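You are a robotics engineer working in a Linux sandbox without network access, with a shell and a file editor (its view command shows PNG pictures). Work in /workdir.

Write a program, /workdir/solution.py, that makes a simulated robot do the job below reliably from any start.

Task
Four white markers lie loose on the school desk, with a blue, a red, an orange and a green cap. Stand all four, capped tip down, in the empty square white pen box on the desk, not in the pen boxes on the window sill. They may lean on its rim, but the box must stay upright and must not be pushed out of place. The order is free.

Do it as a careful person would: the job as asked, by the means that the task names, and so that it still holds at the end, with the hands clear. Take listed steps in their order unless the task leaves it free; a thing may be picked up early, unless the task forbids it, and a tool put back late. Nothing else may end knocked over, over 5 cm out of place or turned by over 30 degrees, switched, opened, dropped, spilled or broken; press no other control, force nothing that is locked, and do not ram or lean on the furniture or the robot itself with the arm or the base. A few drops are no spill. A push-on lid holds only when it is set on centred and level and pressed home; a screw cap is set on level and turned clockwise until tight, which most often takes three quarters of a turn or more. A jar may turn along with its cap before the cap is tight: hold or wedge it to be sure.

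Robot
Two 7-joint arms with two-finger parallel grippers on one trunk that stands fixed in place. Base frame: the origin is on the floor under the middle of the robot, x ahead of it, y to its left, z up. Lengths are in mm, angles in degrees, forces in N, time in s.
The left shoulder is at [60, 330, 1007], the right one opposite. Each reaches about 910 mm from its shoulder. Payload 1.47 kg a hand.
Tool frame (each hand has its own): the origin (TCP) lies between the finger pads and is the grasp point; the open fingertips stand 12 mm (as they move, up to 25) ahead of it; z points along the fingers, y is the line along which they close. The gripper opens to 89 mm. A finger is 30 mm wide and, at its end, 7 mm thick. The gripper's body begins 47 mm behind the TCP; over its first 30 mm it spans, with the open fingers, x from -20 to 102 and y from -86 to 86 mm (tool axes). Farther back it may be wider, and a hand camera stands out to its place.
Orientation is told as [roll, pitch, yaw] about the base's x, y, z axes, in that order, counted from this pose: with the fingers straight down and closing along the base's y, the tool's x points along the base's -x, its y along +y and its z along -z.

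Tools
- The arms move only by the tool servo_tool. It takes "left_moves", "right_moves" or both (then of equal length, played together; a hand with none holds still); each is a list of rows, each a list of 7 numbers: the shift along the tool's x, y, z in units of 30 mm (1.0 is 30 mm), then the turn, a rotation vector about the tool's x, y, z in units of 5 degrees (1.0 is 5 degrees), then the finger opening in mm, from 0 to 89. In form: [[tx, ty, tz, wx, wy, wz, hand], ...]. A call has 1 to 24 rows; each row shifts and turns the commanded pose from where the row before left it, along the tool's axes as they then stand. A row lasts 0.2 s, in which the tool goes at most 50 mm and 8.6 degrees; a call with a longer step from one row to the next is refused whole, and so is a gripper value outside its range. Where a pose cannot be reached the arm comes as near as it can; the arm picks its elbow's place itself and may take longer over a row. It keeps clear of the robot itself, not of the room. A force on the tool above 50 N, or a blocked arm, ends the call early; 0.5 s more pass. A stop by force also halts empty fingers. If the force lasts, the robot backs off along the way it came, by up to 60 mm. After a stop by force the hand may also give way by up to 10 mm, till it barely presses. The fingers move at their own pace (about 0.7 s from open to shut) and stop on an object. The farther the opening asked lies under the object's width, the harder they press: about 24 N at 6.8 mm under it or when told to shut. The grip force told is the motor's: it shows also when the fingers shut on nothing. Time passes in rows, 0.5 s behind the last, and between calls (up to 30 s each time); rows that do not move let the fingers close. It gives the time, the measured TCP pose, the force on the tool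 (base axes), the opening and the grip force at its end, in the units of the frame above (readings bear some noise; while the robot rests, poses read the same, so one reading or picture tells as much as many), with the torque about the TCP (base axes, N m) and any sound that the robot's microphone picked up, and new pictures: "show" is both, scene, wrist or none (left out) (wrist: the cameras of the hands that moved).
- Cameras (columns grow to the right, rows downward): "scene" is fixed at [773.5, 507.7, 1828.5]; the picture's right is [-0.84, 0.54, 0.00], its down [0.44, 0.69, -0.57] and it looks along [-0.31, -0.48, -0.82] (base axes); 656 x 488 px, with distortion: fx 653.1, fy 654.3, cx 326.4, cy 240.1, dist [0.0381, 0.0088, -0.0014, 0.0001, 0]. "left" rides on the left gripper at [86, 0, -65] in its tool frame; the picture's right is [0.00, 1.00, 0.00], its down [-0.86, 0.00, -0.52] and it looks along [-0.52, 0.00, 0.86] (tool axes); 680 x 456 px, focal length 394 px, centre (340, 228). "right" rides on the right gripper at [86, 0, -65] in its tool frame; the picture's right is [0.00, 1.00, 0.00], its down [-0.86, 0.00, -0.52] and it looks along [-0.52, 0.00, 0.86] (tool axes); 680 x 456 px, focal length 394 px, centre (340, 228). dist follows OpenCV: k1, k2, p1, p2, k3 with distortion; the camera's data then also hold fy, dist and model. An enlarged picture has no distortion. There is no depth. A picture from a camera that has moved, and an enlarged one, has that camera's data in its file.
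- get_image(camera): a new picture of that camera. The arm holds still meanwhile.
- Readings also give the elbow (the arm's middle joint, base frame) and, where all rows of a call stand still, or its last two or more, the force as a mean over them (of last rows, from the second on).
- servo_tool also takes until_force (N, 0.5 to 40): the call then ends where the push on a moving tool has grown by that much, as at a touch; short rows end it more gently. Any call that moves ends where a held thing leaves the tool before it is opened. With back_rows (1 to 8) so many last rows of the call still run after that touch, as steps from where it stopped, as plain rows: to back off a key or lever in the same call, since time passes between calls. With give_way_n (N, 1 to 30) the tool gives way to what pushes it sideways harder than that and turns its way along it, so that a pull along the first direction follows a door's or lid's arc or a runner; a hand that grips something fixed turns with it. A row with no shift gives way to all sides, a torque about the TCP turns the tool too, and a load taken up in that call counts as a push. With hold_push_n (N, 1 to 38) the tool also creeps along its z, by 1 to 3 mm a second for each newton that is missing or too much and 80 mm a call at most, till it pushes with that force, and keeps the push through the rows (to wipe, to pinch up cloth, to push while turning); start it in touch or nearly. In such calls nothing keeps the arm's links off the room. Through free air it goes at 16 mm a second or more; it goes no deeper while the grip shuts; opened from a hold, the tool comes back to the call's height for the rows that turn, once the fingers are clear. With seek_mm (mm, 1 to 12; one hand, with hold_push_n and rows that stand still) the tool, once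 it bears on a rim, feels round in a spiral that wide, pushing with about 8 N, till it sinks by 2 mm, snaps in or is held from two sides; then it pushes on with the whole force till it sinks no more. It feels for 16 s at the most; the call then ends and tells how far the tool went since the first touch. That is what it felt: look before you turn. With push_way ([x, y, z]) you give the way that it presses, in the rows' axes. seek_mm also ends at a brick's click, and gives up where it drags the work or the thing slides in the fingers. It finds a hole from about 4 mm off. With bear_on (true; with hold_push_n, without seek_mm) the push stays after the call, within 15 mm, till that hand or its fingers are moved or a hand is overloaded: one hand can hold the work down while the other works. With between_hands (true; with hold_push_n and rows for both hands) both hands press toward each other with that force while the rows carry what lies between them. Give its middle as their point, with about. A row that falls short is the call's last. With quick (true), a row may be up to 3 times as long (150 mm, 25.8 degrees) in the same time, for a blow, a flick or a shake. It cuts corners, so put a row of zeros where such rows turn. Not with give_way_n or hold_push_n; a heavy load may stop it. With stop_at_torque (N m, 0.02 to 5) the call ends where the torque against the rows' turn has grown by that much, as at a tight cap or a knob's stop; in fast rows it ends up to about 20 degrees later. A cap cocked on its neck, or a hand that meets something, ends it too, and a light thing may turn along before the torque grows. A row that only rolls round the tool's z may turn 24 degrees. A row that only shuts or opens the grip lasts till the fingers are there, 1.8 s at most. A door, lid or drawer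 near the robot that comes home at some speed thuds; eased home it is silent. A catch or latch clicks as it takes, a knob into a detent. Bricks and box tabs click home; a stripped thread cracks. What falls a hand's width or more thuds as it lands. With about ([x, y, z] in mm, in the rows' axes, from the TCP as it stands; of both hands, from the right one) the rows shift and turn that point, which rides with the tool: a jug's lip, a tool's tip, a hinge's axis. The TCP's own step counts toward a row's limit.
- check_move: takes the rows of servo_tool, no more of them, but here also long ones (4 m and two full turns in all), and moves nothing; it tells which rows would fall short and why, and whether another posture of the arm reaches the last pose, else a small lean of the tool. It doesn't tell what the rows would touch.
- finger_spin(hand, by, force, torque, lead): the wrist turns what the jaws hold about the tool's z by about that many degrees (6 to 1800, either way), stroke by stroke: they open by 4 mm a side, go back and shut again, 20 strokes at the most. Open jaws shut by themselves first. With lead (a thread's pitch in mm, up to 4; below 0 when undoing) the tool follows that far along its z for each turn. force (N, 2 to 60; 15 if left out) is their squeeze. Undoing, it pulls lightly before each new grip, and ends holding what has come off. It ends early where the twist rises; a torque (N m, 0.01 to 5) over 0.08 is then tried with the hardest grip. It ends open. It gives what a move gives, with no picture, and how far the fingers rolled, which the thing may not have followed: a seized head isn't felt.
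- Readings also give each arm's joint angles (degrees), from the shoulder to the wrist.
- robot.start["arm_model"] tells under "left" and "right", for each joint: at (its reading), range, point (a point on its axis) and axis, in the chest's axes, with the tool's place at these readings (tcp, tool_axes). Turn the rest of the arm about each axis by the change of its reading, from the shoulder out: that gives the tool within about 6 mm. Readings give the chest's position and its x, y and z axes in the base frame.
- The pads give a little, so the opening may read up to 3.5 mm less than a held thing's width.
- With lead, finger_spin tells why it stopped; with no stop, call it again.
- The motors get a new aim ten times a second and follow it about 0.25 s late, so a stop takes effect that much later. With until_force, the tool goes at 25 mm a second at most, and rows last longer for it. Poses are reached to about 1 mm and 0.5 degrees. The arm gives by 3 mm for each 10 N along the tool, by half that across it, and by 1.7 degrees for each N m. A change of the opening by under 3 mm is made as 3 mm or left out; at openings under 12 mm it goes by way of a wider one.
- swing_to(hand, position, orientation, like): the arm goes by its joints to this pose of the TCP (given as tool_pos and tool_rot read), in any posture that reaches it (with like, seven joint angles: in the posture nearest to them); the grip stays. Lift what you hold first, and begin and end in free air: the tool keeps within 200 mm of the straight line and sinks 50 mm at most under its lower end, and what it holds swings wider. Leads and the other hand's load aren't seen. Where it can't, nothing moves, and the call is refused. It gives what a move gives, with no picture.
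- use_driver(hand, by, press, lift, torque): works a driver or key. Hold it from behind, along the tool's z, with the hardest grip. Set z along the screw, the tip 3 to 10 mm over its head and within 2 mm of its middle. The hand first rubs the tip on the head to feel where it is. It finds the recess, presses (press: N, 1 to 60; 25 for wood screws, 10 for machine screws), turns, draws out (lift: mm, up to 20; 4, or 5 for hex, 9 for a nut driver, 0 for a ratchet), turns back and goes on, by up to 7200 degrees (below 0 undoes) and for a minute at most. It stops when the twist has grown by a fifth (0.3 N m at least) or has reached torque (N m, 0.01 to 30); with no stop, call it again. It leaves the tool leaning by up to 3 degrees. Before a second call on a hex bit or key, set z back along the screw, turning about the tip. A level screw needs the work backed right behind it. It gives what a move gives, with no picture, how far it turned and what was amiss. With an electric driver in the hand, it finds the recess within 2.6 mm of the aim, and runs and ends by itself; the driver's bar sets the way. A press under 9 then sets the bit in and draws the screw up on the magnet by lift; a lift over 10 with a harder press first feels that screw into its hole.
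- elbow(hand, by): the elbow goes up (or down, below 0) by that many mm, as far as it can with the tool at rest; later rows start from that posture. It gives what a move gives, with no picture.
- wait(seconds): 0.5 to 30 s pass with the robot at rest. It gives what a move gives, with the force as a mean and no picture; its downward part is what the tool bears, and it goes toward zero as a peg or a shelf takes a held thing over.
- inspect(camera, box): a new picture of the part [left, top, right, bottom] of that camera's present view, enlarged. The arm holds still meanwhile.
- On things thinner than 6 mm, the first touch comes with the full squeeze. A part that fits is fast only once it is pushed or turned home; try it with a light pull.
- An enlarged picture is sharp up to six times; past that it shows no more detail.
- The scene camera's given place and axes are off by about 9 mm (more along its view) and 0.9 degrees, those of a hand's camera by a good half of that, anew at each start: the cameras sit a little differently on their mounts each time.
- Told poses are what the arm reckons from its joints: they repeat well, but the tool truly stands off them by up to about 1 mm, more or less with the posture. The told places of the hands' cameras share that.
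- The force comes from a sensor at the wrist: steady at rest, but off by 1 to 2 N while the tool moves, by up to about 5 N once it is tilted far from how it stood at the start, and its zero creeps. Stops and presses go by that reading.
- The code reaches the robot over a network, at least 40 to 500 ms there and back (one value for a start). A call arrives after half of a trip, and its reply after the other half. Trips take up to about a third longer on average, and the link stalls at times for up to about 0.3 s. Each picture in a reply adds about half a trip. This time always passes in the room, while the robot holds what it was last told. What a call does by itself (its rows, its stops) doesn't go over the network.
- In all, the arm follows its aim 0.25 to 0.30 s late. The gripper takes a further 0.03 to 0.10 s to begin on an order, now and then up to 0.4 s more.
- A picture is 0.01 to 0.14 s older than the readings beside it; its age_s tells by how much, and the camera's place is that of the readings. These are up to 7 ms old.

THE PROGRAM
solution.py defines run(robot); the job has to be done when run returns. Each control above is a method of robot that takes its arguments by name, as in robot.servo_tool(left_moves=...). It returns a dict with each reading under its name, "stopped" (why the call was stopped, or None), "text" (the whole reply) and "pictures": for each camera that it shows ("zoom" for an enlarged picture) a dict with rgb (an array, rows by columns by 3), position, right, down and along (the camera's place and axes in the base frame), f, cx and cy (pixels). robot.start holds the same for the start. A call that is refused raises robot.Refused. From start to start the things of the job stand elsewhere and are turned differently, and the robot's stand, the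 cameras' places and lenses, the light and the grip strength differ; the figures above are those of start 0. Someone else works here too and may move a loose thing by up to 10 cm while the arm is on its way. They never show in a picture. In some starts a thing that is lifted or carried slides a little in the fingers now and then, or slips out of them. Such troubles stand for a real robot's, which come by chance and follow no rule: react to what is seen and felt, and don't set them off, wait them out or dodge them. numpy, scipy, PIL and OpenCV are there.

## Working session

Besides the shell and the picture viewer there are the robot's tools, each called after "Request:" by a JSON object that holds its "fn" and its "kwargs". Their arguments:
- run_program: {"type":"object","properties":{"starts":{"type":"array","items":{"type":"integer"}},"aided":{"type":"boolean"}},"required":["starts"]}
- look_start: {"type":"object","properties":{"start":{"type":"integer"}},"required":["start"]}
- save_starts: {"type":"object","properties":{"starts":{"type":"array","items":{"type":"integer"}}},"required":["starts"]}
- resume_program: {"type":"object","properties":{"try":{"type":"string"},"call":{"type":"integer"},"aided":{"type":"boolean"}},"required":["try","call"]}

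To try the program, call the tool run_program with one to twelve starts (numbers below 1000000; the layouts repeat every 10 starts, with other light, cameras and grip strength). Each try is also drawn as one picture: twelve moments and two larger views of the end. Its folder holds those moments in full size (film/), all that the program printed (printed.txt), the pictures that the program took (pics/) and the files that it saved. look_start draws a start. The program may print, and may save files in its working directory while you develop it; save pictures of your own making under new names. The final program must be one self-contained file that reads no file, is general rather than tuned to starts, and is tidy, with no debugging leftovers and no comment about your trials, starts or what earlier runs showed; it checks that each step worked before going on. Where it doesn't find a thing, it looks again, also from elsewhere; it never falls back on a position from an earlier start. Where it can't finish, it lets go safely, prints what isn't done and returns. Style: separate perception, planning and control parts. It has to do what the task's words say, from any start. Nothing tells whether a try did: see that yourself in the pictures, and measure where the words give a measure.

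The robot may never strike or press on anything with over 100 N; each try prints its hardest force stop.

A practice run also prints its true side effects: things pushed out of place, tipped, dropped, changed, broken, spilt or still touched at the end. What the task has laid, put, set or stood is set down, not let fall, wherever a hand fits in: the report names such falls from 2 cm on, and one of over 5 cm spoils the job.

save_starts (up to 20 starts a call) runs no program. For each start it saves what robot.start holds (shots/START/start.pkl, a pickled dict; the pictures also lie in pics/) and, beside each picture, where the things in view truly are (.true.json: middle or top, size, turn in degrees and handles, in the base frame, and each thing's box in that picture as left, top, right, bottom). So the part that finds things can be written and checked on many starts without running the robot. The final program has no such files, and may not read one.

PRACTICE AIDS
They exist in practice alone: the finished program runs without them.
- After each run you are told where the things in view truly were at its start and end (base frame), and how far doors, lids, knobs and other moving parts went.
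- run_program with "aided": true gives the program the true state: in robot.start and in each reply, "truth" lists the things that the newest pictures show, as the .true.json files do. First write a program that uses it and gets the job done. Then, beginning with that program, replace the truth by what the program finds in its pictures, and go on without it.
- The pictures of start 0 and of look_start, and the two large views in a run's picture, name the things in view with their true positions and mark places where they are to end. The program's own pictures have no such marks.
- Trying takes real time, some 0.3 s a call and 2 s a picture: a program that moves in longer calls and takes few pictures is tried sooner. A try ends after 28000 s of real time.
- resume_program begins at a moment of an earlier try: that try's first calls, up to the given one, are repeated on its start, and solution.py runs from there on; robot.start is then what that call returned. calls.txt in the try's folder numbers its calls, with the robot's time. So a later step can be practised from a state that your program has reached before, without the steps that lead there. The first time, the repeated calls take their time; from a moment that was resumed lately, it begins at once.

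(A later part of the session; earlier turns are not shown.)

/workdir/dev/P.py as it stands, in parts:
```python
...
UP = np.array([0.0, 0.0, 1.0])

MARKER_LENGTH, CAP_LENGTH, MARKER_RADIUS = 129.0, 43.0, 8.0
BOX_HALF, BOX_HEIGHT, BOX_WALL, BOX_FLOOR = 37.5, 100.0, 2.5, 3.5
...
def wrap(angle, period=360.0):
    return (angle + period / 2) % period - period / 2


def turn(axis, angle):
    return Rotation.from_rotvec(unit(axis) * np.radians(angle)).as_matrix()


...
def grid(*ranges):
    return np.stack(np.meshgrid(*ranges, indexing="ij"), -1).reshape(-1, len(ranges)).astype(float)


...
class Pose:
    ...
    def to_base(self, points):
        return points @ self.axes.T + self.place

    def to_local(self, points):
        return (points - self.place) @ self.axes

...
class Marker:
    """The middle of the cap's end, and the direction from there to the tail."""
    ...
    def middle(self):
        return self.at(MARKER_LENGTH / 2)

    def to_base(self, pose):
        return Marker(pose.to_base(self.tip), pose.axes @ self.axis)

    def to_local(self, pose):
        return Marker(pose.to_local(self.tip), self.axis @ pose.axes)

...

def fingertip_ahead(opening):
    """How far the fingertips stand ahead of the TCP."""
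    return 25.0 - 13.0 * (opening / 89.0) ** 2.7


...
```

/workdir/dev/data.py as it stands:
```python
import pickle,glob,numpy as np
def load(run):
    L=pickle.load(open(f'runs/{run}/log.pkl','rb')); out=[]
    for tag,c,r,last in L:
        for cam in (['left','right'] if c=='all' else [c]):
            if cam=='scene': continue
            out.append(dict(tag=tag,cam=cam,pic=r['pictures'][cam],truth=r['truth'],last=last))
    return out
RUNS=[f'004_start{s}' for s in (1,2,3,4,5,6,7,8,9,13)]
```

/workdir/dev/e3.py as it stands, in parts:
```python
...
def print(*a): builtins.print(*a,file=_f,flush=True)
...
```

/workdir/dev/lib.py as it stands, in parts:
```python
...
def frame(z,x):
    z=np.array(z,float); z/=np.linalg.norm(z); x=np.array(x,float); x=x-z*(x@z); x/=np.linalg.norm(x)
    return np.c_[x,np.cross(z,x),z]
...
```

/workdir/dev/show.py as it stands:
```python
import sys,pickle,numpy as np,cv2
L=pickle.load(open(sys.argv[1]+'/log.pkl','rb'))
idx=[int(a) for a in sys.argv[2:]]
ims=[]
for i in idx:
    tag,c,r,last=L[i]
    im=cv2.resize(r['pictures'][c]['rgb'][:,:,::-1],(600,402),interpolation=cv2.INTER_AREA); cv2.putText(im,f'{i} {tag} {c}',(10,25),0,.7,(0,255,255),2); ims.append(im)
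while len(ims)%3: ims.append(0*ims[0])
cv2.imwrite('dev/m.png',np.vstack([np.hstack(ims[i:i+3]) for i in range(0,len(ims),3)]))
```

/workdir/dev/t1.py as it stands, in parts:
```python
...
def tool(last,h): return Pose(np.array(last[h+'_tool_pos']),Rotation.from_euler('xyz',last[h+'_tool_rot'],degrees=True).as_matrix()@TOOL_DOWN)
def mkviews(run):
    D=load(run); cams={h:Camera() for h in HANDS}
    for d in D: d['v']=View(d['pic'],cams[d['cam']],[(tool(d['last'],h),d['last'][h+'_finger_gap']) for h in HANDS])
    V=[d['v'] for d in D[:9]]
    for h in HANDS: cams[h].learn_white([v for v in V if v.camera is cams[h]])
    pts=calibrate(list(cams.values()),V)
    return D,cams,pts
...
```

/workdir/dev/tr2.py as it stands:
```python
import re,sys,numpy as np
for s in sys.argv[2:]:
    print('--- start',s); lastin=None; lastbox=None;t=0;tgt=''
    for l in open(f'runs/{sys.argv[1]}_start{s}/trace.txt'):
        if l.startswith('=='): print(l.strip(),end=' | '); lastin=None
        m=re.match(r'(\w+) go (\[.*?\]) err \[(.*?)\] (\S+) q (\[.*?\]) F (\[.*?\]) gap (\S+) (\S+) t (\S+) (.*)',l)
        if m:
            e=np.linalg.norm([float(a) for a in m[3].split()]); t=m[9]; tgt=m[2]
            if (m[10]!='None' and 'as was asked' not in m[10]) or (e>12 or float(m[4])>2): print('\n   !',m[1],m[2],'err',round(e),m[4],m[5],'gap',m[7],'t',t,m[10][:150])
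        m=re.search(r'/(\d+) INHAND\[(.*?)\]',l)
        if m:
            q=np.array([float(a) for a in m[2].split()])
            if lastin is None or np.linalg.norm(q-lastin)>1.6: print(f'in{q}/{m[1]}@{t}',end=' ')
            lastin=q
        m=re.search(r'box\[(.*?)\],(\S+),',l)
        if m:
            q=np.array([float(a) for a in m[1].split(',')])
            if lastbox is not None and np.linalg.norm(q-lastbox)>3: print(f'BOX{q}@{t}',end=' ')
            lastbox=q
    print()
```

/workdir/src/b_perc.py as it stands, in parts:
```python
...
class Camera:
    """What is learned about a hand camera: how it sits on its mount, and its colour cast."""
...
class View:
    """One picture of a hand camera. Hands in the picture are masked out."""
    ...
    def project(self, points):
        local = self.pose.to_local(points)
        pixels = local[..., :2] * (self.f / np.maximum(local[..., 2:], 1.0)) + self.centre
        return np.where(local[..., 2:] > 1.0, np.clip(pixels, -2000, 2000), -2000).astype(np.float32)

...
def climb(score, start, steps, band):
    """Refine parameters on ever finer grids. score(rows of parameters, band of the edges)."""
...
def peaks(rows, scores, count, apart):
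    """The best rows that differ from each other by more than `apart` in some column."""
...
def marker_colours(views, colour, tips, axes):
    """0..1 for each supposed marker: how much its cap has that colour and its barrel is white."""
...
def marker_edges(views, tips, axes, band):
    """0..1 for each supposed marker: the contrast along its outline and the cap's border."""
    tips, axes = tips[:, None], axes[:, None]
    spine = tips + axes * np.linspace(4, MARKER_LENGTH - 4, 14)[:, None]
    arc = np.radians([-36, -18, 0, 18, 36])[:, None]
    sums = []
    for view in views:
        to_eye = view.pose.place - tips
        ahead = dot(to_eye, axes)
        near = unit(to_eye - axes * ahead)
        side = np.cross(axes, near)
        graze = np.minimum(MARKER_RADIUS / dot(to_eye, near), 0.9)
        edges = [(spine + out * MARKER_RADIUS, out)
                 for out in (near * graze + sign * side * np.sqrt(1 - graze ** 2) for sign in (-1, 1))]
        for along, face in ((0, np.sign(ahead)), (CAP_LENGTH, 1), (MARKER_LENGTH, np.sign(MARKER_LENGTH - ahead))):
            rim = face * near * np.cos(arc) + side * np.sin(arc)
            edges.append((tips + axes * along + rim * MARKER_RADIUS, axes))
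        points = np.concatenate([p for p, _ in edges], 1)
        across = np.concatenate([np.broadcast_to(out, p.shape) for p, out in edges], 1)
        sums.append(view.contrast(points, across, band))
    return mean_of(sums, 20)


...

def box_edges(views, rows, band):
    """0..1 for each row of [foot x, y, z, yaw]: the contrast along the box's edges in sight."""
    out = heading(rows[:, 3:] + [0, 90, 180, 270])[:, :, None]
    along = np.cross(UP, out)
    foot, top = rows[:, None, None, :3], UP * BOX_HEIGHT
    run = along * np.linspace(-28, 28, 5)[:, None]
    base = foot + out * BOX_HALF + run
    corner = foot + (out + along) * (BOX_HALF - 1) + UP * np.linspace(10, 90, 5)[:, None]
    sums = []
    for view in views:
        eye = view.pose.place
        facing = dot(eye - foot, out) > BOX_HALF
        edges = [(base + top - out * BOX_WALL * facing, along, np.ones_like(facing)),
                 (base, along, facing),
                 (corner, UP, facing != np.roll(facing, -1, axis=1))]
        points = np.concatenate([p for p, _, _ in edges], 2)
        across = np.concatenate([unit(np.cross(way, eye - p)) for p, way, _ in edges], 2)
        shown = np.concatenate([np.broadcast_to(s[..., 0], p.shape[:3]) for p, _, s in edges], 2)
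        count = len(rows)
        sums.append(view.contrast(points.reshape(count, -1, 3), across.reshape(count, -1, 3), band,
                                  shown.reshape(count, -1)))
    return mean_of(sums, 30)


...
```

View /workdir/start0/pics/000_scene.png

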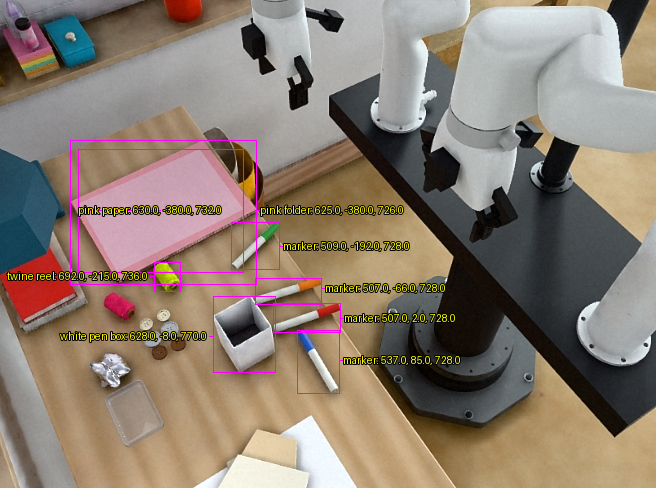

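```bash
cd /workdir; python3 - <<'E'
import pickle
for r in ['004_start2','004_start1','004_start3']:
    L=pickle.load(open(f'runs/{r}/log.pkl','rb'))
    print(r,[(i,t,c) for i,(t,c,_,_) in enumerate(L)])
E
python3 dev/tr2.py 004 1 3 5 6 8 9; python3 dev/show.py runs/004_start2 9 10 11 13 14 15 36 38 39
```

```text
004_start2 [(0, 'start', 'all'), (1, 'obs', 'right'), (2, 'over', 'left'), (3, 'turned', 'left'), (4, 'obs', 'left'), (5, 'over', 'right'), (6, 'turned', 'right'), (7, 'obs', 'right'), (8, 'obs', 'left'), (9, 'hover', 'right'), (10, 'grasped', 'right'), (11, 'lifted', 'right'), (12, 'obs', 'left'), (13, 'above', 'right'), (14, 'above', 'left'), (15, 'down', 'left'), (16, 'released', 'left'), (17, 'obs', 'left'), (18, 'hover', 'right'), (19, 'grasped', 'right'), (20, 'lifted', 'right'), (21, 'obs', 'left'), (22, 'above', 'right'), (23, 'above', 'left'), (24, 'down', 'left'), (25, 'released', 'left'), (26, 'obs', 'left'), (27, 'hover', 'right'), (28, 'grasped', 'right'), (29, 'lifted', 'right'), (30, 'obs', 'left'), (31, 'above', 'right'), (32, 'above', 'left'), (33, 'down', 'left'), (34, 'released', 'left'), (35, 'obs', 'right'), (36, 'hover', 'left'), (37, 'grasped', 'left'), (38, 'lifted', 'left'), (39, 'obs', 'right'), (40, 'above', 'left'), (41, 'above', 'right'), (42, 'down', 'right'), (43, 'released', 'right'), (44, 'final', 'left'), (45, 'final', 'scene')]
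004_start1 [(0, 'start', 'all'), (1, 'obs', 'right'), (2, 'over', 'left'), (3, 'turned', 'left'), (4, 'obs', 'left'), (5, 'over', 'right'), (6, 'turned', 'right'), (7, 'obs', 'right'), (8, 'obs', 'left'), (9, 'hover', 'right'), (10, 'grasped', 'right'), (11, 'lifted', 'right'), (12, 'obs', 'left'), (13, 'above', 'right'), (14, 'above', 'left'), (15, 'down', 'left'), (16, 'released', 'left'), (17, 'obs', 'left'), (18, 'hover', 'right'), (19, 'grasped', 'right'), (20, 'lifted', 'right'), (21, 'obs', 'left'), (22, 'above', 'right'), (23, 'above', 'left'), (24, 'down', 'left'), (25, 'released', 'left'), (26, 'obs', 'left'), (27, 'hover', 'right'), (28, 'grasped', 'right'), (29, 'lifted', 'right'), (30, 'obs', 'left'), (31, 'above', 'right'), (32, 'above', 'left'), (33, 'down', 'left'), (34, 'released', 'left'), (35, 'obs', 'right'), (36, 'hover', 'left'), (37, 'grasped', 'left'), (38, 'lifted', 'left'), (39, 'obs', 'right'), (40, 'above', 'left'), (41, 'above', 'right'), (42, 'down', 'right'), (43, 'released', 'right'), (44, 'final', 'left'), (45, 'final', 'scene')]
004_start3 [(0, 'start', 'all'), (1, 'obs', 'right'), (2, 'over', 'left'), (3, 'turned', 'left'), (4, 'obs', 'left'), (5, 'over', 'right'), (6, 'turned', 'right'), (7, 'obs', 'right'), (8, 'obs', 'right'), (9, 'hover', 'left'), (10, 'grasped', 'left'), (11, 'lifted', 'left'), (12, 'obs', 'right'), (13, 'above', 'left'), (14, 'above', 'right'), (15, 'down', 'right'), (16, 'released', 'right'), (17, 'obs', 'left'), (18, 'hover', 'right'), (19, 'grasped', 'right'), (20, 'lifted', 'right'), (21, 'obs', 'left'), (22, 'above', 'right'), (23, 'above', 'left'), (24, 'down', 'left'), (25, 'released', 'left'), (26, 'obs', 'left'), (27, 'hover', 'right'), (28, 'grasped', 'right'), (29, 'lifted', 'right'), (30, 'obs', 'left'),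 (31, 'above', 'right'), (32, 'above', 'left'), (33, 'down', 'left'), (34, 'released', 'left'), (35, 'obs', 'right'), (36, 'hover', 'left'), (37, 'grasped', 'left'), (38, 'lifted', 'left'), (39, 'obs', 'right'), (40, 'above', 'left'), (41, 'above', 'right'), (42, 'down', 'right'), (43, 'released', 'right'), (44, 'final', 'left'), (45, 'final', 'scene')]
--- start 1
== red right | in[56.5  0.3 19.2]/90@37.1 in[56.4  0.6 21.4]/171@44.2 in[10.5  0.5 16.2]/162@47.5 BOX[771.  -1. 782.]@47.5 BOX[765.   7. 770.]@49.9 == orange right | in[-42.7  -0.2  19.4]/90@70.2 == green right | in[57.   0.4 18.1]/90@104.0 in[53.  -0.6 50.6]/116@105.6 in[51.3 -0.7 55.1]/159@111.3 in[86.5  1.8 15.6]/148@114.5 BOX[751.  11. 770.]@114.5 
   ! right [739.  -13.1 840.1] err 21 0.2 [165.4, -82.2, -109.0, 96.0, -166.2, 85.0, -62.5] gap 16.0 t 116.4 stopped in row 6 (right hand): the force on the tool changed by as much as was asked; the commanded pose now lies on the row's line, as far along as t
in[78.2  2.3 10.4]/148@116.4 BOX[747.  13. 770.]@116.4 BOX[745.   9. 770.]@121.5 == blue left | in[55.6  0.4 18.8]/90@141.0 in[54.4 -0.5 20.7]/170@150.3 BOX[728.  20. 770.]@154.3 
   ! left [745.4  38.6 840. ] err 27 0.4 [-36.5, 101.2, 84.4, 86.6, -175.0, 16.6, -97.8] gap 16.0 t 156.0 stopped in row 5 (left hand): the force on the tool changed by as much as was asked; the commanded pose now lies on the row's line, as far along as th

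   ! left [742.6  36.4 959.2] err 95 8.2 [8.0, 66.3, 62.6, 21.1, -40.9, 109.2, -135.4] gap 88.8 t 171.1 None

--- start 3
== red left | in[25.8  0.6 19.5]/90@29.2 == orange right | 
   ! left [669.7 225.1 957.8] err 84 19.4 [-4.1, 64.3, 5.7, 26.8, -145.7, -95.9, 5.0] gap 88.7 t 50.9 None
in[54.6 -0.2 19.2]/90@62.2 in[50.7  0.3 44.1]/115@63.4 in[49.8 -0.7 45.9]/157@68.3 BOX[714.  60. 770.]@74.7 == green right | 
   ! left [670.7 226.1 957.8] err 84 19.0 [-4.4, 64.6, 6.6, 26.5, -146.1, -95.7, 4.9] gap 88.7 t 84.7 None
in[54.8  0.6 19.5]/90@94.5 in[50.4  0.6 44.4]/116@97.1 in[49.6  0.4 49.5]/159@100.3 BOX[716.  62. 770.]@100.3 in[49.4 -0.1 51.2]/157@103.0 BOX[703.  47. 770.]@103.0 
   ! right [716.5  30.1 840.4] err 14 0.2 [149.4, -112.3, -89.7, 85.4, -166.3, 15.9, -118.4] gap 16.1 t 105.5 stopped in row 9 (right hand): the force on the tool changed by as much as was asked; the commanded pose now lies on the row's line, as far along as t
BOX[694.  41. 770.]@105.5 == blue left | in[55.  -0.3 19.4]/90@126.5 in[56.5  0.4 20. ]/168@133.2 
   ! left [691.6  68.4 959.2] err 188 18.9 [27.8, 48.0, -22.0, 45.1, -158.1, -94.6, 19.1] gap 88.7 t 150.4 None

--- start 5
== red right | 
   ! right [662.2  -3.8 857. ] err 16 0.4 [175.4, -78.3, -90.5, 59.3, -79.4, 95.5, -119.1] gap 36.0 t 25.9 None
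in[56.7 -0.  18.4]/90@32.2 
   ! right [662.3  -5.1 807.6] err 18 0.1 [175.4, -86.6, -90.3, 59.2, -87.1, 91.3, -119.2] gap 16.0 t 34.1 None

   ! right [662.3  -5.1 897.6] err 96 0.5 [175.4, -84.0, -92.8, 58.9, -83.6, 90.6, -119.1] gap 16.0 t 35.1 None
in[55.   0.1 19.6]/170@38.8 BOX[749.   1. 770.]@38.8 == orange right | in[57.2 -0.1 19.7]/90@61.3 in[48.5 -0.7 59.8]/127@64.2 in[50.  -0.7 58.7]/154@67.6 BOX[797.  31. 770.]@67.6 in[10.6  1.8 83.2]/112@70.3 BOX[829.  60. 780.]@70.3 in[-2.5  0.2 84.6]/100@73.2 BOX[848.  68. 770.]@73.2 == green right | in[56.3 -0.6 19. ]/90@94.0 
   ! right [814.   46.3 868.4] err 102 1.1 [175.3, -90.7, -91.2, 71.1, -174.2, 75.0, -79.5] gap 16.0 t 102.3 None

   ! right [812.2  52.6 838.1] err 125 1.2 [175.4, -91.1, -91.9, 70.9, -174.5, 74.9, -78.7] gap 16.0 t 104.9 None
== blue left | 
   ! right [ 793.7 -107.1  957.8] err 48 7.4 [173.4, -85.6, -57.1, 18.8, -67.9, 97.3, -153.3] gap 88.7 t 116.9 None
in[55.8  0.1 20. ]/90@127.3 
   ! left [882.2  89.4 983.1] err 186 98.5 [23.5, 27.5, -5.1, 97.3, -14.3, 30.3, -94.1] gap 0.0 t 132.7 stopped in row 6 (left hand): the held thing left the tool; the commanded pose is now the measured one

   ! left [844.6  95.4 959.2] err 76 30.7 [11.7, 59.3, 9.3, 34.9, -0.3, 75.6, -126.1] gap 88.7 t 137.3 None

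--- start 6
== red left | in[55.9 -0.1 19.6]/90@29.5 == orange right | in[55.  -0.1 21.2]/90@60.9 in[56.5 -0.3 19.8]/168@67.6 == green right | 
   ! left [756.6 117.4 959.2] err 98 29.6 [165.4, -79.1, -85.0, 20.3, -46.8, 104.2, -151.2] gap 88.7 t 98.5 None

--- start 8
== red left | in[55.7  0.1 18.9]/90@36.0 
   ! left [562.3  96.9 897.1] err 1 0.2 [-24.4, 33.6, 59.7, 101.6, -32.3, 63.9, -140.0] gap 0.0 t 39.5 stopped in row 3 (left hand): the held thing left the tool; the commanded pose is now the measured one

--- start 9
== red left | in[55.1 -1.4 19.7]/90@35.6 == orange right | 
   ! right [662.2  28.2 857. ] err 63 0.9 [175.4, -74.3, -90.5, 65.0, -75.3, 95.3, -112.8] gap 35.7 t 67.1 None

   ! right [662.2  28.2 751. ] err 148 1.1 [175.3, -76.1, -88.6, 64.9, -77.6, 96.2, -112.3] gap 35.7 t 68.2 None

   ! right [662.2  28.2 739. ] err 117 1.6 [175.3, -79.8, -90.1, 63.9, -80.4, 93.3, -113.3] gap 35.7 t 74.1 None

   ! right [630.6  22.4 914. ] err 60 0.0 [175.3, -79.6, -90.1, 63.6, -80.3, 93.5, -113.6] gap 0.0 t 79.5 None

   ! left [727.6  57.4 959.2] err 62 18.7 [174.1, -71.7, -111.0, 25.5, -29.4, 98.4, -142.1] gap 88.8 t 84.8 None
```

View /workdir/dev/m.png

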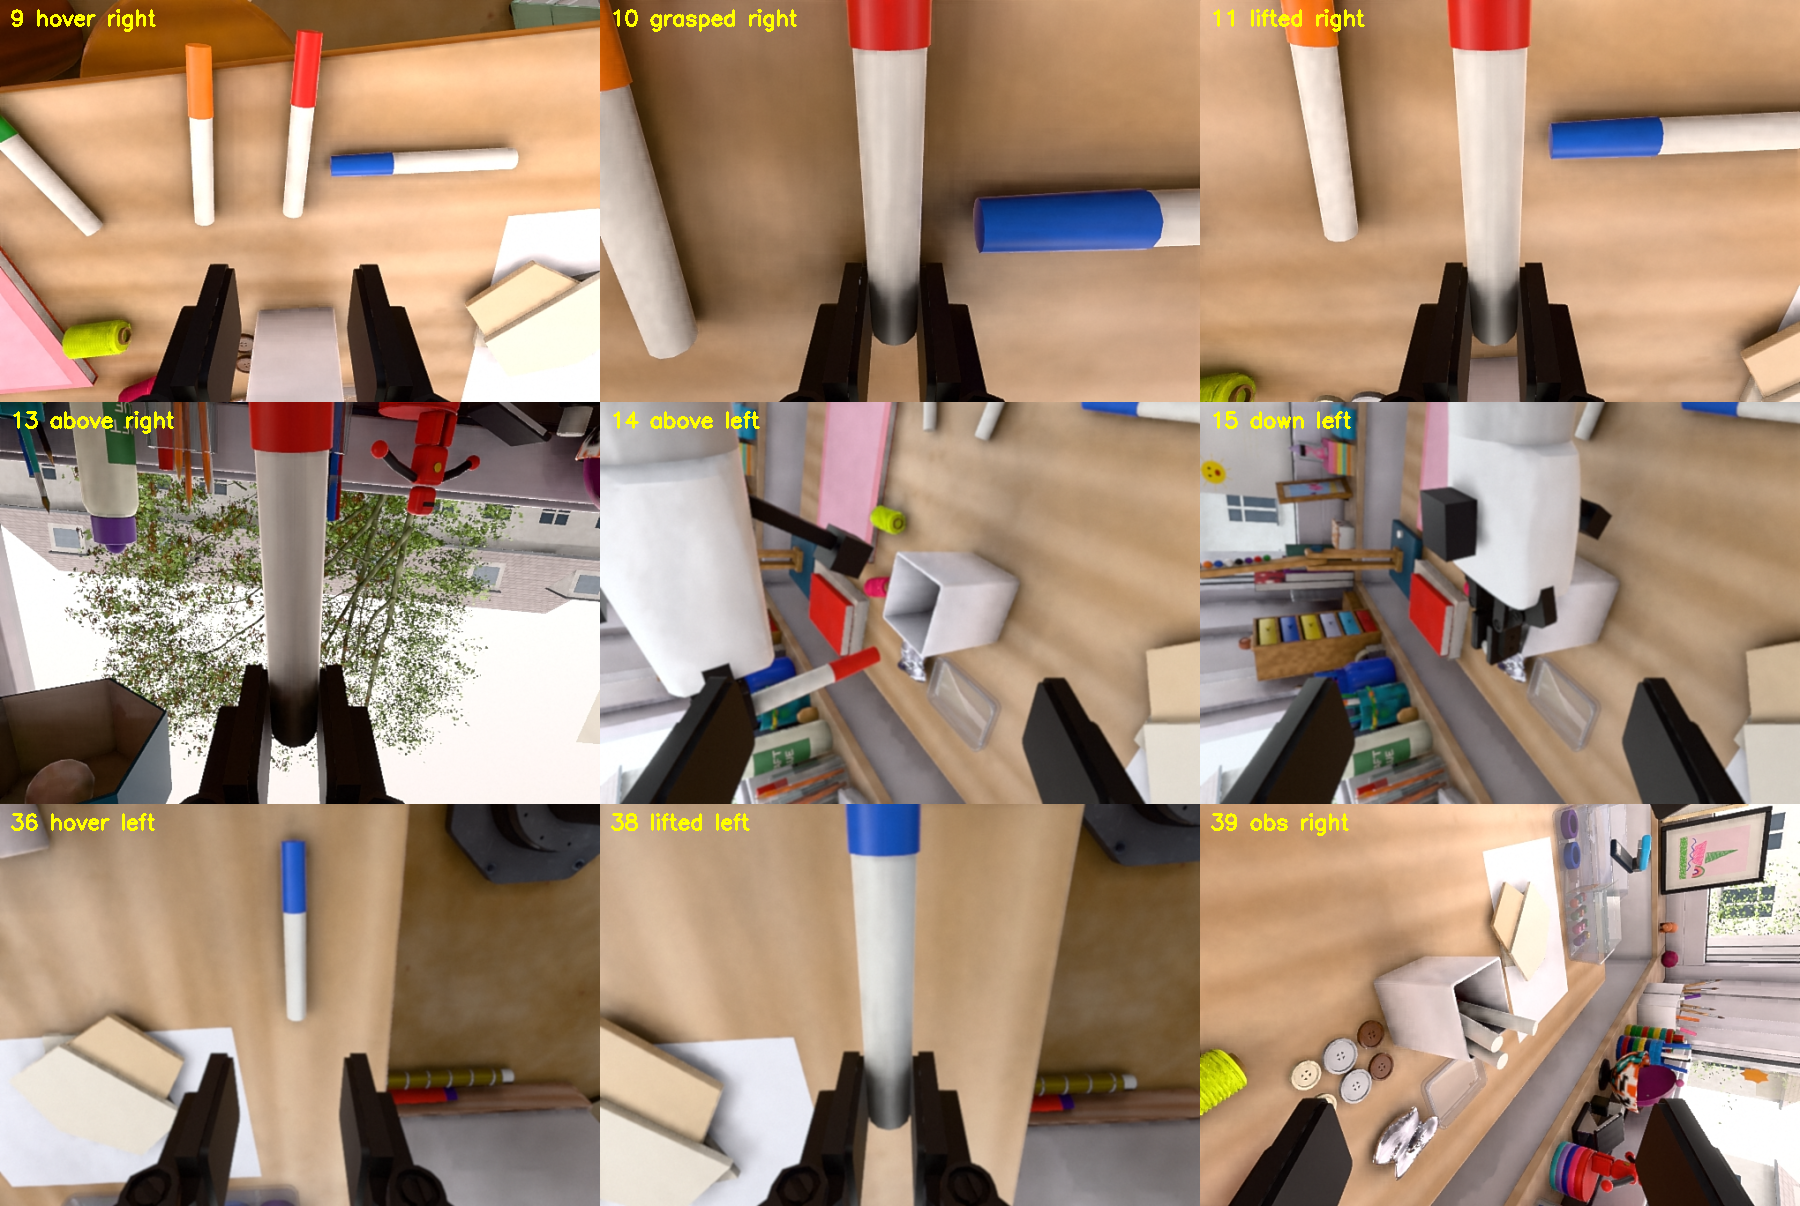

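```bash
cd /workdir; cat > dev/crop.py <<'E'
import sys; sys.path.insert(0,'dev')
from t1 import *
ims=[]
for run in ['004_start2','004_start4','004_start7','004_start13']:
    D=load(run)
    for d in D:
        if d['tag'] in('released','final'):
            b=[t for t in d['truth'] if t['name']=='white pen box'][0]
            v=View(d['pic'],Camera(),[]); c=v.project(np.array([*b['centre'][:2],820.])).astype(int)
            im=cv2.getRectSubPix(v.rgb,(190,190),(float(c[0]),float(c[1])))
            ims.append(cv2.resize(im[:,:,::-1],(340,340),interpolation=cv2.INTER_CUBIC))
            print(run,d['tag'],[((np.array(t['centre'])-[*b['centre'][:2],720])@turn(UP,wrap(b['yaw'],90))).round().tolist()+[t['tilt']] for t in d['truth'] if t['name']=='marker' and t['centre'][2]>750])
cv2.imwrite('dev/m.png',np.vstack([np.hstack(ims[i:i+5]) for i in range(0,len(ims),5)]))
E
cat src/a_head.py src/b_perc.py > dev/P.py; python3 dev/crop.py; python3 -c "
import pickle
L=pickle.load(open('runs/004_start2/log.pkl','rb'))
print([t for t in L[43][2]['truth'] if t['name'] in('marker','white pen box')])"
```

```text
004_start2 released [[19.0, 23.0, 69.0, 166]]
004_start2 released [[19.0, 23.0, 69.0, 166], [19.0, -23.0, 69.0, 166]]
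004_start2 released [[19.0, 23.0, 69.0, 166], [20.0, -22.0, 69.0, 166], [-0.0, -21.0, 68.0, 162]]
004_start2 released [[2.0, 21.0, 68.0, 165], [19.0, 22.0, 69.0, 166], [19.0, -23.0, 69.0, 166], [-1.0, -22.0, 68.0, 162]]
004_start2 final [[2.0, 21.0, 68.0, 165], [19.0, 22.0, 69.0, 166], [19.0, -23.0, 69.0, 166], [-1.0, -22.0, 68.0, 162]]
004_start4 released [[19.0, 23.0, 69.0, 166]]
004_start4 released [[19.0, 22.0, 69.0, 166], [20.0, -21.0, 69.0, 168]]
004_start4 released [[19.0, 22.0, 69.0, 166], [20.0, -21.0, 69.0, 168], [-0.0, -22.0, 68.0, 165]]
004_start4 released [[-0.0, 23.0, 68.0, 163], [19.0, 22.0, 69.0, 165], [19.0, -20.0, 69.0, 168], [-0.0, -22.0, 68.0, 165]]
004_start4 final [[-0.0, 23.0, 68.0, 163], [19.0, 22.0, 69.0, 165], [19.0, -20.0, 69.0, 168], [-0.0, -22.0, 68.0, 165]]
004_start7 released [[19.0, 22.0, 69.0, 165]]
004_start7 released [[19.0, 22.0, 69.0, 165], [20.0, -22.0, 69.0, 165]]
004_start7 released [[18.0, 23.0, 69.0, 165], [19.0, -22.0, 68.0, 165], [-1.0, -22.0, 68.0, 163]]
004_start7 released [[-1.0, 22.0, 68.0, 163], [18.0, 22.0, 68.0, 165], [19.0, -22.0, 68.0, 165], [-1.0, -23.0, 68.0, 163]]
004_start7 final [[-1.0, 22.0, 68.0, 163], [18.0, 22.0, 68.0, 165], [19.0, -22.0, 68.0, 165], [-1.0, -23.0, 68.0, 163]]
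004_start13 released [[19.0, 22.0, 69.0, 165]]
004_start13 released [[19.0, 22.0, 69.0, 165], [18.0, -21.0, 69.0, 166]]
004_start13 released [[19.0, 22.0, 69.0, 165], [18.0, -21.0, 69.0, 166], [-2.0, -18.0, 68.0, 163]]
004_start13 released [[-1.0, 21.0, 68.0, 163], [19.0, 22.0, 69.0, 165], [18.0, -21.0, 69.0, 166], [-2.0, -18.0, 68.0, 163]]
004_start13 final [[-1.0, 21.0, 68.0, 163], [19.0, 22.0, 69.0, 165], [18.0, -21.0, 69.0, 166], [-2.0, -18.0, 68.0, 163]]
[{'name': 'marker', 'centre': [777.0, -1.0, 788.0], 'size': [16.0, 16.0, 129.0], 'yaw': -3.0, 'tilt': 165, 'foot_top_z': [723.0, 854.0]}, {'name': 'white pen box', 'centre': [774.0, -22.0, 770.0], 'size': [75.0, 75.0, 100.0], 'yaw': -2.0, 'tilt': 0, 'foot_top_z': [720.0, 820.0]}, {'name': 'marker', 'centre': [794.0, -1.0, 789.0], 'size': [16.0, 16.0, 129.0], 'yaw': -3.0, 'tilt': 166, 'foot_top_z': [723.0, 854.0]}, {'name': 'marker', 'centre': [792.0, -46.0, 789.0], 'size': [16.0, 16.0, 129.0], 'yaw': -2.0, 'tilt': 166, 'foot_top_z': [723.0, 854.0]}, {'name': 'marker', 'centre': [772.0, -44.0, 788.0], 'size': [16.0, 16.0, 129.0], 'yaw': -50.0, 'tilt': 162, 'foot_top_z': [724.0, 853.0]}]
```

View /workdir/dev/m.png

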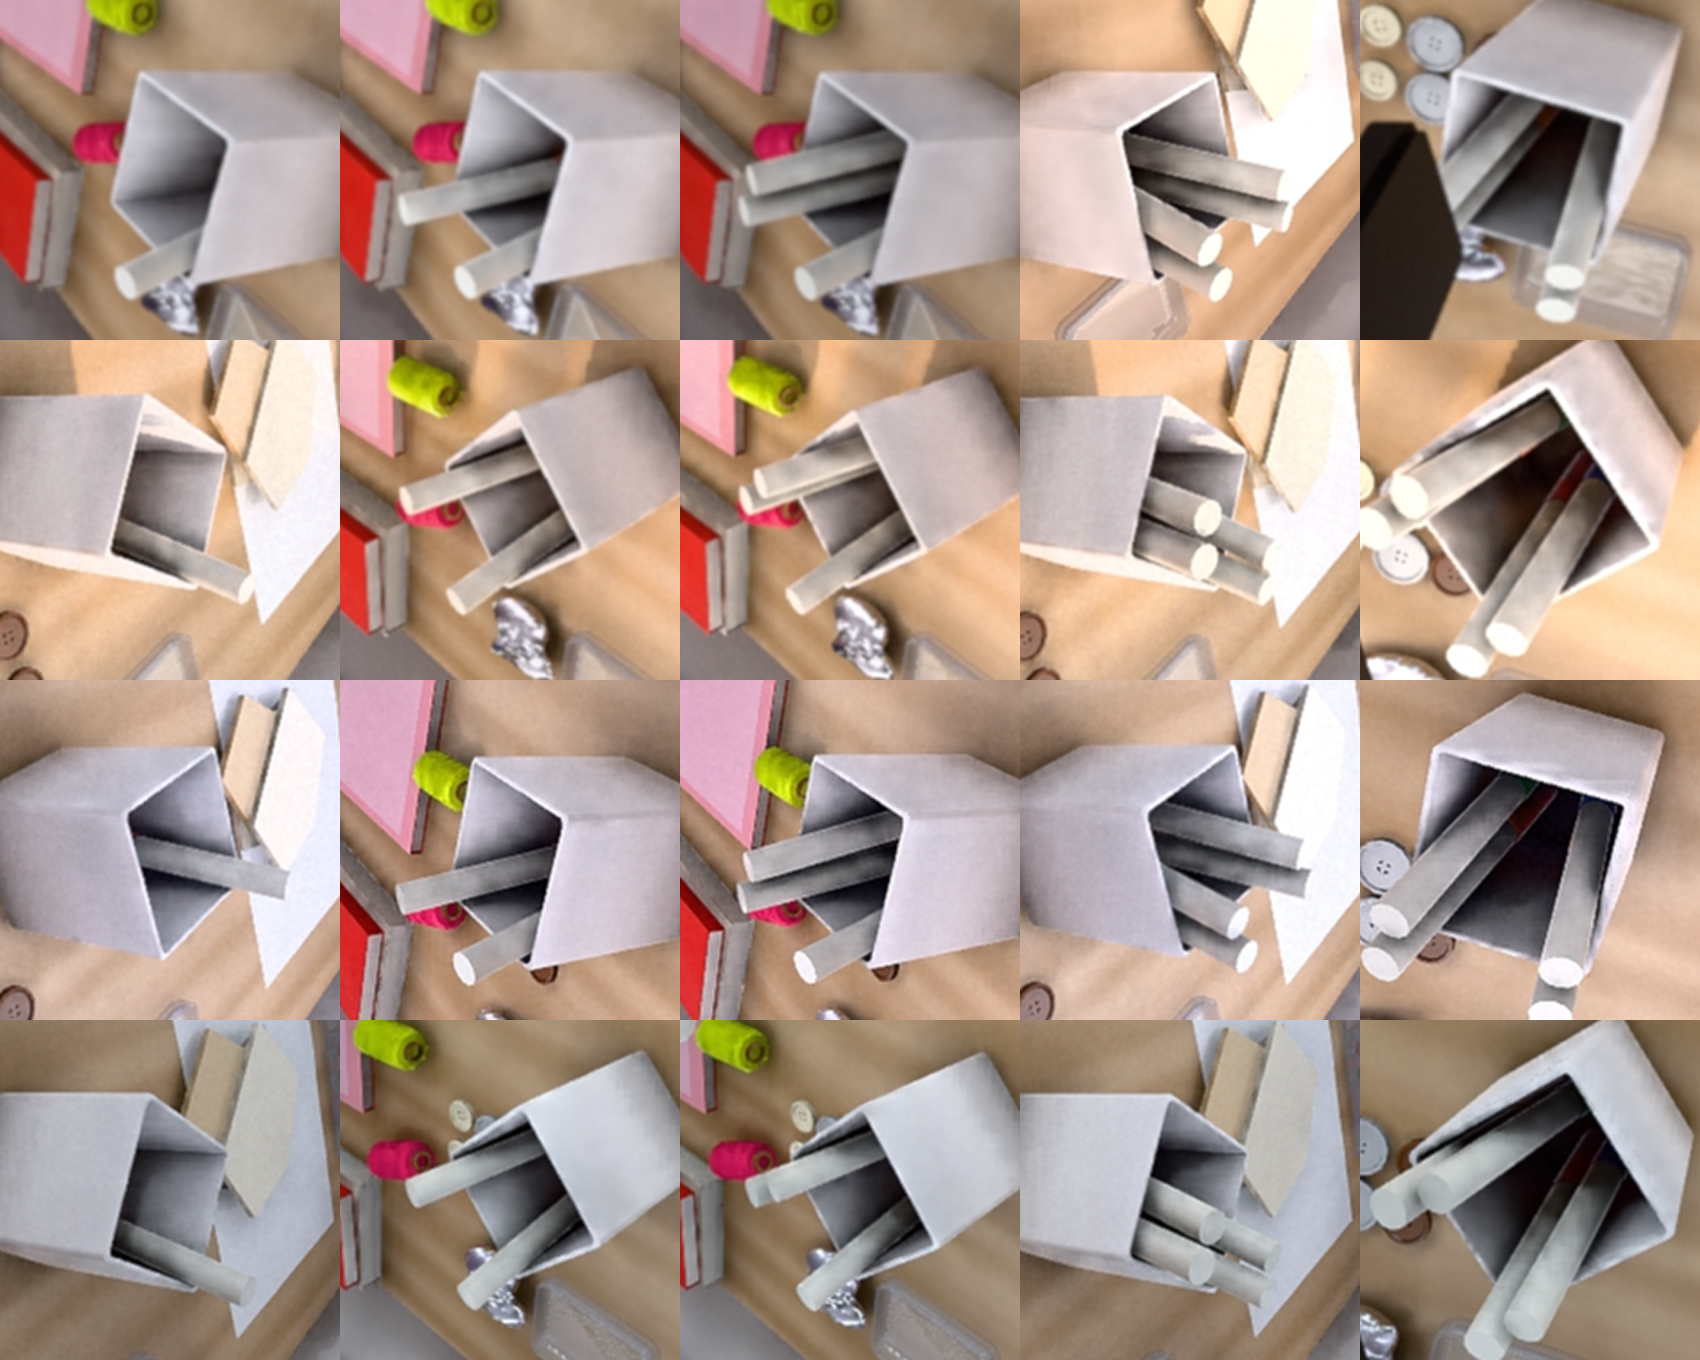

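```bash
cd /workdir; python3 - <<'E'
import re
s=open('src/a_head.py').read()
s=s.replace("MARKER_LENGTH, CAP_LENGTH, MARKER_RADIUS = 129.0, 43.0, 8.0","MARKER_LENGTH, MARKER_RADIUS, CAP_LENGTH, CAP_RADIUS = 129.0, 8.0, 43.0, 8.6")
s=s.replace('''def fingertip_ahead(opening):''','''def in_hand(rows):
    """Rows of [grip's distance from the tail, y, z, droop] as tips and axes in the tool frame."""
    droop = np.radians(rows[:, 3])
    axes = -np.stack([np.cos(droop), np.zeros_like(droop), np.sin(droop)], -1)
    return rows[:, :3] * [0, 1, 1] - axes * (MARKER_LENGTH - rows[:, :1]), axes


def fingertip_ahead(opening):''')
open('src/a_head.py','w').write(s)
s=open('src/b_perc.py').read()
s=s.replace('''    spine = tips + axes * np.linspace(4, MARKER_LENGTH - 4, 14)[:, None]
''','''    stations = np.linspace(4, MARKER_LENGTH - 4, 14)[:, None]
    spine, radius = tips + axes * stations, np.where(stations < CAP_LENGTH, CAP_RADIUS, MARKER_RADIUS)
''').replace("edges = [(spine + out * MARKER_RADIUS, out)","edges = [(spine + out * radius, out)")
s=s.replace('''def box_edges(''','''def fit_held_marker(views, colour, tool, grip):
    """The marker between the fingers, in the tool frame, and how well it matches (0..1)."""
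    def placed(rows):
        tips, axes = in_hand(rows)
        return tool.to_base(tips), axes @ tool.axes.T

    def score(rows, band):
        return marker_edges(views, *placed(rows), band) * (0.5 + marker_colours(views, colour, *placed(rows))[0])

    rows = grid(grip + np.arange(-20, 21, 5), [0], [12, 19, 26], np.arange(-20, 101, 4))
    fits = np.array([climb(score, row, [3, 1.5, 3, 3], 3.0) for row in peaks(rows, score(rows, 4.0), 3, 8)])
    scores = score(fits, 1.5)
    tips, axes = in_hand(fits * [1, 0, 1, 1])
    return Marker(tips[scores.argmax()], axes[scores.argmax()]), float(scores.max() / 1.5)


def box_edges(''')
open('src/b_perc.py','w').write(s)
E
cat > dev/t3.py <<'E'
import sys; sys.path.insert(0,'dev')
from t1 import *
for run in RUNS:
    D,cams,pts=mkviews(run); k=-1; print(run)
    for i,d in enumerate(D):
        if d['tag']=='hover': k+=1; h=d['cam']; col=['red','orange','green','blue'][k]; line=f' {col[0]}'
        if d['tag'] in('grasped','lifted','above'):
            T=tool(d['last'],h)
            if d['last'][h+'_finger_gap']<10: continue
            cs=[T.to_local(np.array(t['centre'])) for t in d['truth'] if t['name']=='marker']
            cs=[c for c in cs if abs(c[1])<6 and np.linalg.norm(c)<100]
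            V=[d['v']] if d['cam']==h else [D[i-1]['v'],d['v']]
            t0=time.time(); m,q=fit_held_marker(V,col,T,9)
            if not cs: print('   no truth',col,d['tag'],m.middle.round(),round(q,2)); continue
            c=cs[0]; ang=np.degrees(np.arctan2(c[2]-19.3,c[0]+2))
            print('  ',col[0],d['tag'],len(V),'true',c[[0,2]].round(),round(ang),'err',(m.middle-c)[[0,2]].round(1),round(np.degrees(np.arctan2(-m.axis[2],-m.axis[0]))-ang,1),'q',round(q,2),'t',round(time.time()-t0,2),end=' |' if len(V)==1 else '\n')
E
cat src/a_head.py src/b_perc.py > dev/P.py; python3 dev/t3.py | sed 's/  */ /g; s/ t [0-9.]* |/ |/g'
```

```text
004_start1
 r grasped 1 true [56. 19.] 0 err [-1.2 5.5] 2.1 q 0.75 | r lifted 1 true [56. 19.] 0 err [-1.5 6.1] 2.8 q 0.61 | r above 1 true [56. 21.] 2 err [-1.8 5.6] 2.8 q 0.66 | r above 2 true [56. 22.] 2 err [2.7 1.6] 2.0 q 0.63 t 0.22
 o grasped 1 true [-43. 19.] 180 err [33.9 9.1] -71.6 q 0.38 | o lifted 1 true [-42. 19.] -180 err [ 71. -27.5] 149.4 q 0.18 | o above 1 true [-43. 19.] 180 err [107.2 -40.2] -207.6 q 0.45 | o above 2 true [-43. 19.] 180 err [86.5 88.8] -121.1 q 0.29 t 0.22
 g grasped 1 true [57. 18.] -1 err [-0.3 5.4] 2.4 q 0.75 | g lifted 1 true [53. 51.] 30 err [-0.1 4.3] -0.6 q 0.65 | g above 1 true [51. 55.] 34 err [ 10.2 -41.8] -46.8 q 0.62 | g above 2 true [51. 55.] 34 err [-0.2 -0.8] -5.8 q 0.61 t 0.21
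 b grasped 1 true [56. 19.] 0 err [-3.5 7.4] 3.5 q 0.73 | b lifted 1 true [56. 19.] 0 err [-3.5 7.1] 3.2 q 0.63 | b above 1 true [54. 21.] 1 err [0.2 3.8] 2.9 q 0.68 | b above 2 true [53. 20.] 1 err [ 2.1 -1.6] 1.0 q 0.68 t 0.19
004_start2
 r grasped 1 true [56. 20.] 0 err [-1.7 3.5] 1.3 q 0.75 | r lifted 1 true [56. 19.] 0 err [-2.9 4.2] 7.4 q 0.6 | r above 1 true [56. 19.] 0 err [-2.7 3.3] -0.4 q 0.68 | r above 2 true [56. 19.] 0 err [-0.2 3.5] 1.5 q 0.64 t 0.2
 o grasped 1 true [56. 20.] 0 err [-1.8 3.7] 1.5 q 0.75 | o lifted 1 true [56. 19.] 0 err [-1.7 4.5] 2.6 q 0.64 | o above 1 true [57. 19.] 0 err [-3.5 4.9] 1.1 q 0.66 | o above 2 true [57. 19.] 0 err [-2.4 2.6] -0.4 q 0.66 t 0.19
 g grasped 1 true [55. 20.] 0 err [-1.9 3.5] 1.3 q 0.76 | g lifted 1 true [55. 19.] 0 err [-2.7 5.9] 3.0 q 0.65 | g above 1 true [56. 19.] -1 err [-2.9 4.8] 1.5 q 0.67 | g above 2 true [56. 19.] -1 err [-1.4 2.6] 0.6 q 0.69 t 0.2
 b grasped 1 true [56. 20.] 1 err [-4.8 4.7] 2.1 q 0.73 | b lifted 1 true [55. 21.] 1 err [-2.2 -2.6] -4.1 q 0.63 | b above 1 true [55. 23.] 4 err [-2. 3.8] 0.6 q 0.67 | b above 2 true [55. 23.] 4 err [-1.4 0.2] -1.9 q 0.69 t 0.19
004_start3
 r grasped 1 true [26. 20.] 0 err [-1.3 8.9] -11.2 q 0.7 | r lifted 1 true [26. 20.] 1 err [30.1 13.6] 19.4 q 0.6 | r above 1 true [26. 20.] 1 err [29.1 8.8] 13.6 q 0.6 | r above 2 true [25. 20.] 1 err [-0.8 8.3] -12.8 q 0.6 t 0.22
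 o grasped 1 true [55. 19.] 0 err [-1. 2.4] 0.8 q 0.73 | o lifted 1 true [51. 44.] 25 err [-0.9 1.8] 2.7 q 0.69 | o above 1 true [50. 46.] 27 err [ 5.5 -34.8] -36.0 q 0.61 | o above 2 true [50. 46.] 27 err [-3. 1.] -3.9 q 0.63 t 0.19
 g grasped 1 true [55. 20.] 0 err [-1.2 4.2] 2.0 q 0.73 | g lifted 1 true [55. 20.] 0 err [-2.1 5.4] 3.3 q 0.61 | g above 1 true [50. 49.] 30 err [-2. -3.2] -11.6 q 0.63 | g above 2 true [50. 49.] 30 err [-0.3 -0.4] -0.1 q 0.64 t 0.18
 b grasped 1 true [55. 19.] 0 err [-3.6 7.5] 4.6 q 0.74 | b lifted 1 true [55. 19.] -1 err [-2.2 0. ] -2.0 q 0.66 | b above 1 true [56. 20.] 1 err [-3.6 13. ] 12.8 q 0.63 | b above 2 true [56. 20.] 1 err [-1.4 -0.7] -0.4 q 0.6 t 0.16
004_start4
 r grasped 1 true [56. 18.] -2 err [1.2 1.8] 2.1 q 0.75 | r lifted 1 true [56. 17.] -2 err [0.8 2.7] 3.7 q 0.59 | r above 1 true [56. 17.] -2 err [0.4 3.2] 4.6 q 0.59 | r above 2 true [56. 17.] -2 err [ 1.4 -0.6] 1.4 q 0.56 t 0.15
 o grasped 1 true [54. 19.] -1 err [-0.1 2.7] 2.4 q 0.71 | o lifted 1 true [54. 18.] -1 err [-0.8 3.9] 6.4 q 0.56 | o above 1 true [54. 19.] 0 err [-1.9 0.7] 0.2 q 0.62 | o above 2 true [54. 19.] 0 err [-0.5 -3.2] -2.3 q 0.63 t 0.16
 g grasped 1 true [56. 19.] 0 err [-0.4 3.4] 2.6 q 0.71 | g lifted 1 true [57. 19.] 0 err [-1.4 4.5] 3.5 q 0.58 | g above 1 true [55. 21.] 1 err [-2.5 -2.9] 14.4 q 0.64 | g above 2 true [56. 21.] 1 err [-0.9 -4.2] -3.3 q 0.67 t 0.14
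 b grasped 1 true [56. 19.] 0 err [-0.9 3.9] 2.8 q 0.7 | b lifted 1 true [56. 19.] 0 err [-0.8 2.3] 1.1 q 0.62 | b above 1 true [55. 19.] 0 err [ 0.1 -2.3] 16.1 q 0.6 | b above 2 true [55. 19.] 0 err [-1.5 -1.4] 0.0 q 0.56 t 0.16
004_start5
 r grasped 1 true [57. 18.] -1 err [0.3 3.5] 1.9 q 0.74 | r lifted 1 true [56. 19.] 0 err [0.2 3.8] 2.2 q 0.71 | r above 1 true [55. 20.] 0 err [-2.3 5.6] 4.0 q 0.68 | r above 2 true [56. 20.] 0 err [-1.5 0. ] -0.4 q 0.62 t 0.18
 o grasped 1 true [57. 20.] 0 err [0.7 1.8] 0.2 q 0.74 | o lifted 1 true [58. 19.] 0 err [-0.5 3.2] 1.8 q 0.65 | o above 1 true [50. 59.] 37 err [ 9.6 -50.8] -55.4 q 0.62 | o above 2 true [50. 59.] 38 err [-0.3 0.1] -2.2 q 0.67 t 0.19
 g grasped 1 true [56. 19.] 0 err [-0.4 3.6] 2.8 q 0.75 | g lifted 1 true [56. 19.] 0 err [-0.4 4.5] 3.7 q 0.62 | g above 1 true [56. 19.] -1 err [-1.7 2.6] 1.8 q 0.68 | g above 2 true [56. 19.] -1 err [-0.7 -0.2] -0.4 q 0.71 t 0.19
 b grasped 1 true [56. 20.] 1 err [-3.7 4.1] 1.2 q 0.73 | b lifted 1 true [55. 19.] 0 err [-3.3 4.8] 2.0 q 0.64 |004_start6
 r grasped 1 true [56. 20.] 0 err [-2.2 0.9] -1.0 q 0.76 | r lifted 1 true [56. 19.] 0 err [-3.2 4.2] 1.6 q 0.67 | r above 1 true [56. 20.] 0 err [-0.9 2.3] -0.2 q 0.66 | r above 2 true [56. 20.] 0 err [-0.6 -0.4] -2.6 q 0.57 t 0.19
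 o grasped 1 true [55. 21.] 2 err [-4.5 1.8] -1.0 q 0.71 | o lifted 1 true [55. 21.] 1 err [-4.5 3.8] 0.3 q 0.61 | o above 1 true [57. 20.] 1 err [ -1.5 -10.2] -10.5 q 0.5 | o above 2 true [57. 20.] 1 err [-1.4 0.3] -0.9 q 0.53 t 0.17
004_start7
 r grasped 1 true [54. 19.] -1 err [-0.7 1.3] 0.1 q 0.75 | r lifted 1 true [55. 19.] -1 err [-2.6 5.6] 3.6 q 0.65 | r above 1 true [55. 19.] -1 err [-1.3 2.4] 2.0 q 0.64 | r above 2 true [55. 19.] -1 err [-1.3 -0.3] 0.0 q 0.7 t 0.2
 o grasped 1 true [56. 20.] 1 err [-1.8 2.1] 0.7 q 0.75 | o lifted 1 true [56. 20.] 1 err [-1.9 2.4] 1.3 q 0.63 | o above 1 true [58. 20.] 0 err [-3.4 6.3] 4.3 q 0.66 | o above 2 true [58. 20.] 0 err [0.2 0.4] 0.7 q 0.64 t 0.18
 g grasped 1 true [56. 20.] 1 err [-1.5 3.4] 2.1 q 0.75 | g lifted 1 true [56. 19.] 0 err [-1.4 4.8] 3.2 q 0.59 | g above 1 true [57. 19.] 0 err [-3.2 2.5] 0.7 q 0.65 | g above 2 true [57. 19.] 0 err [-0.4 0.7] 1.0 q 0.66 t 0.19
 b grasped 1 true [56. 20.] 0 err [-1.2 4.3] 2.1 q 0.74 | b lifted 1 true [57. 19.] -1 err [-1.7 5.3] 3.8 q 0.64 | b above 1 true [56. 19.] 0 err [-1.4 1.4] -0.8 q 0.63 | b above 2 true [56. 19.] 0 err [-1.1 0.4] -0.8 q 0.66 t 0.18
004_start8
 r grasped 1 true [56. 19.] 0 err [-0.1 7.6] 3.1 q 0.73 | r lifted 1 true [56. 18.] -1 err [0.4 7.3] 3.2 q 0.63 |004_start9
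 r grasped 1 true [55. 20.] 0 err [-1.4 4.3] 1.3 q 0.75 | r lifted 1 true [56. 19.] 0 err [-2.4 6.2] 3.0 q 0.61 | r above 1 true [55. 18.] -1 err [0.2 3.4] 0.4 q 0.74 | r above 2 true [55. 18.] -1 err [0. 1.8] -0.2 q 0.71 t 0.2
004_start13
 r grasped 1 true [56. 19.] 0 err [-2.2 3.4] 1.9 q 0.76 | r lifted 1 true [56. 19.] -1 err [-2.4 3.6] 2.1 q 0.69 | r above 1 true [56. 19.] 0 err [-2.4 3.9] 2.6 q 0.71 | r above 2 true [56. 19.] 0 err [-0.5 -1.4] -1.2 q 0.68 t 0.21
 o grasped 1 true [57. 20.] 1 err [-0.5 4.7] 2.1 q 0.74 | o lifted 1 true [57. 20.] 0 err [-0.9 5.1] 2.2 q 0.66 | o above 1 true [57. 20.] 1 err [-3. 5.3] 2.5 q 0.63 | o above 2 true [57. 20.] 1 err [0.5 1.6] 1.5 q 0.59 t 0.19
 g grasped 1 true [57. 18.] -1 err [-1.4 6.3] 3.6 q 0.74 | g lifted 1 true [57. 19.] -1 err [-1.1 4.7] 2.5 q 0.65 | g above 1 true [57. 17.] -2 err [-3.6 4.8] 7.6 q 0.64 | g above 2 true [56. 17.] -2 err [1.5 2.1] 2.8 q 0.62 t 0.2
 b grasped 1 true [57. 20.] 0 err [-4.2 4.2] 2.1 q 0.74 | b lifted 1 true [56. 20.] 0 err [-3.1 2.8] 1.0 q 0.65 | b above 1 true [56. 18.] -1 err [-1.9 1.1] 1.4 q 0.67 | b above 2 true [57. 19.] -1 err [-1.4 -1. ] -0.4 q 0.66 t 0.21
```

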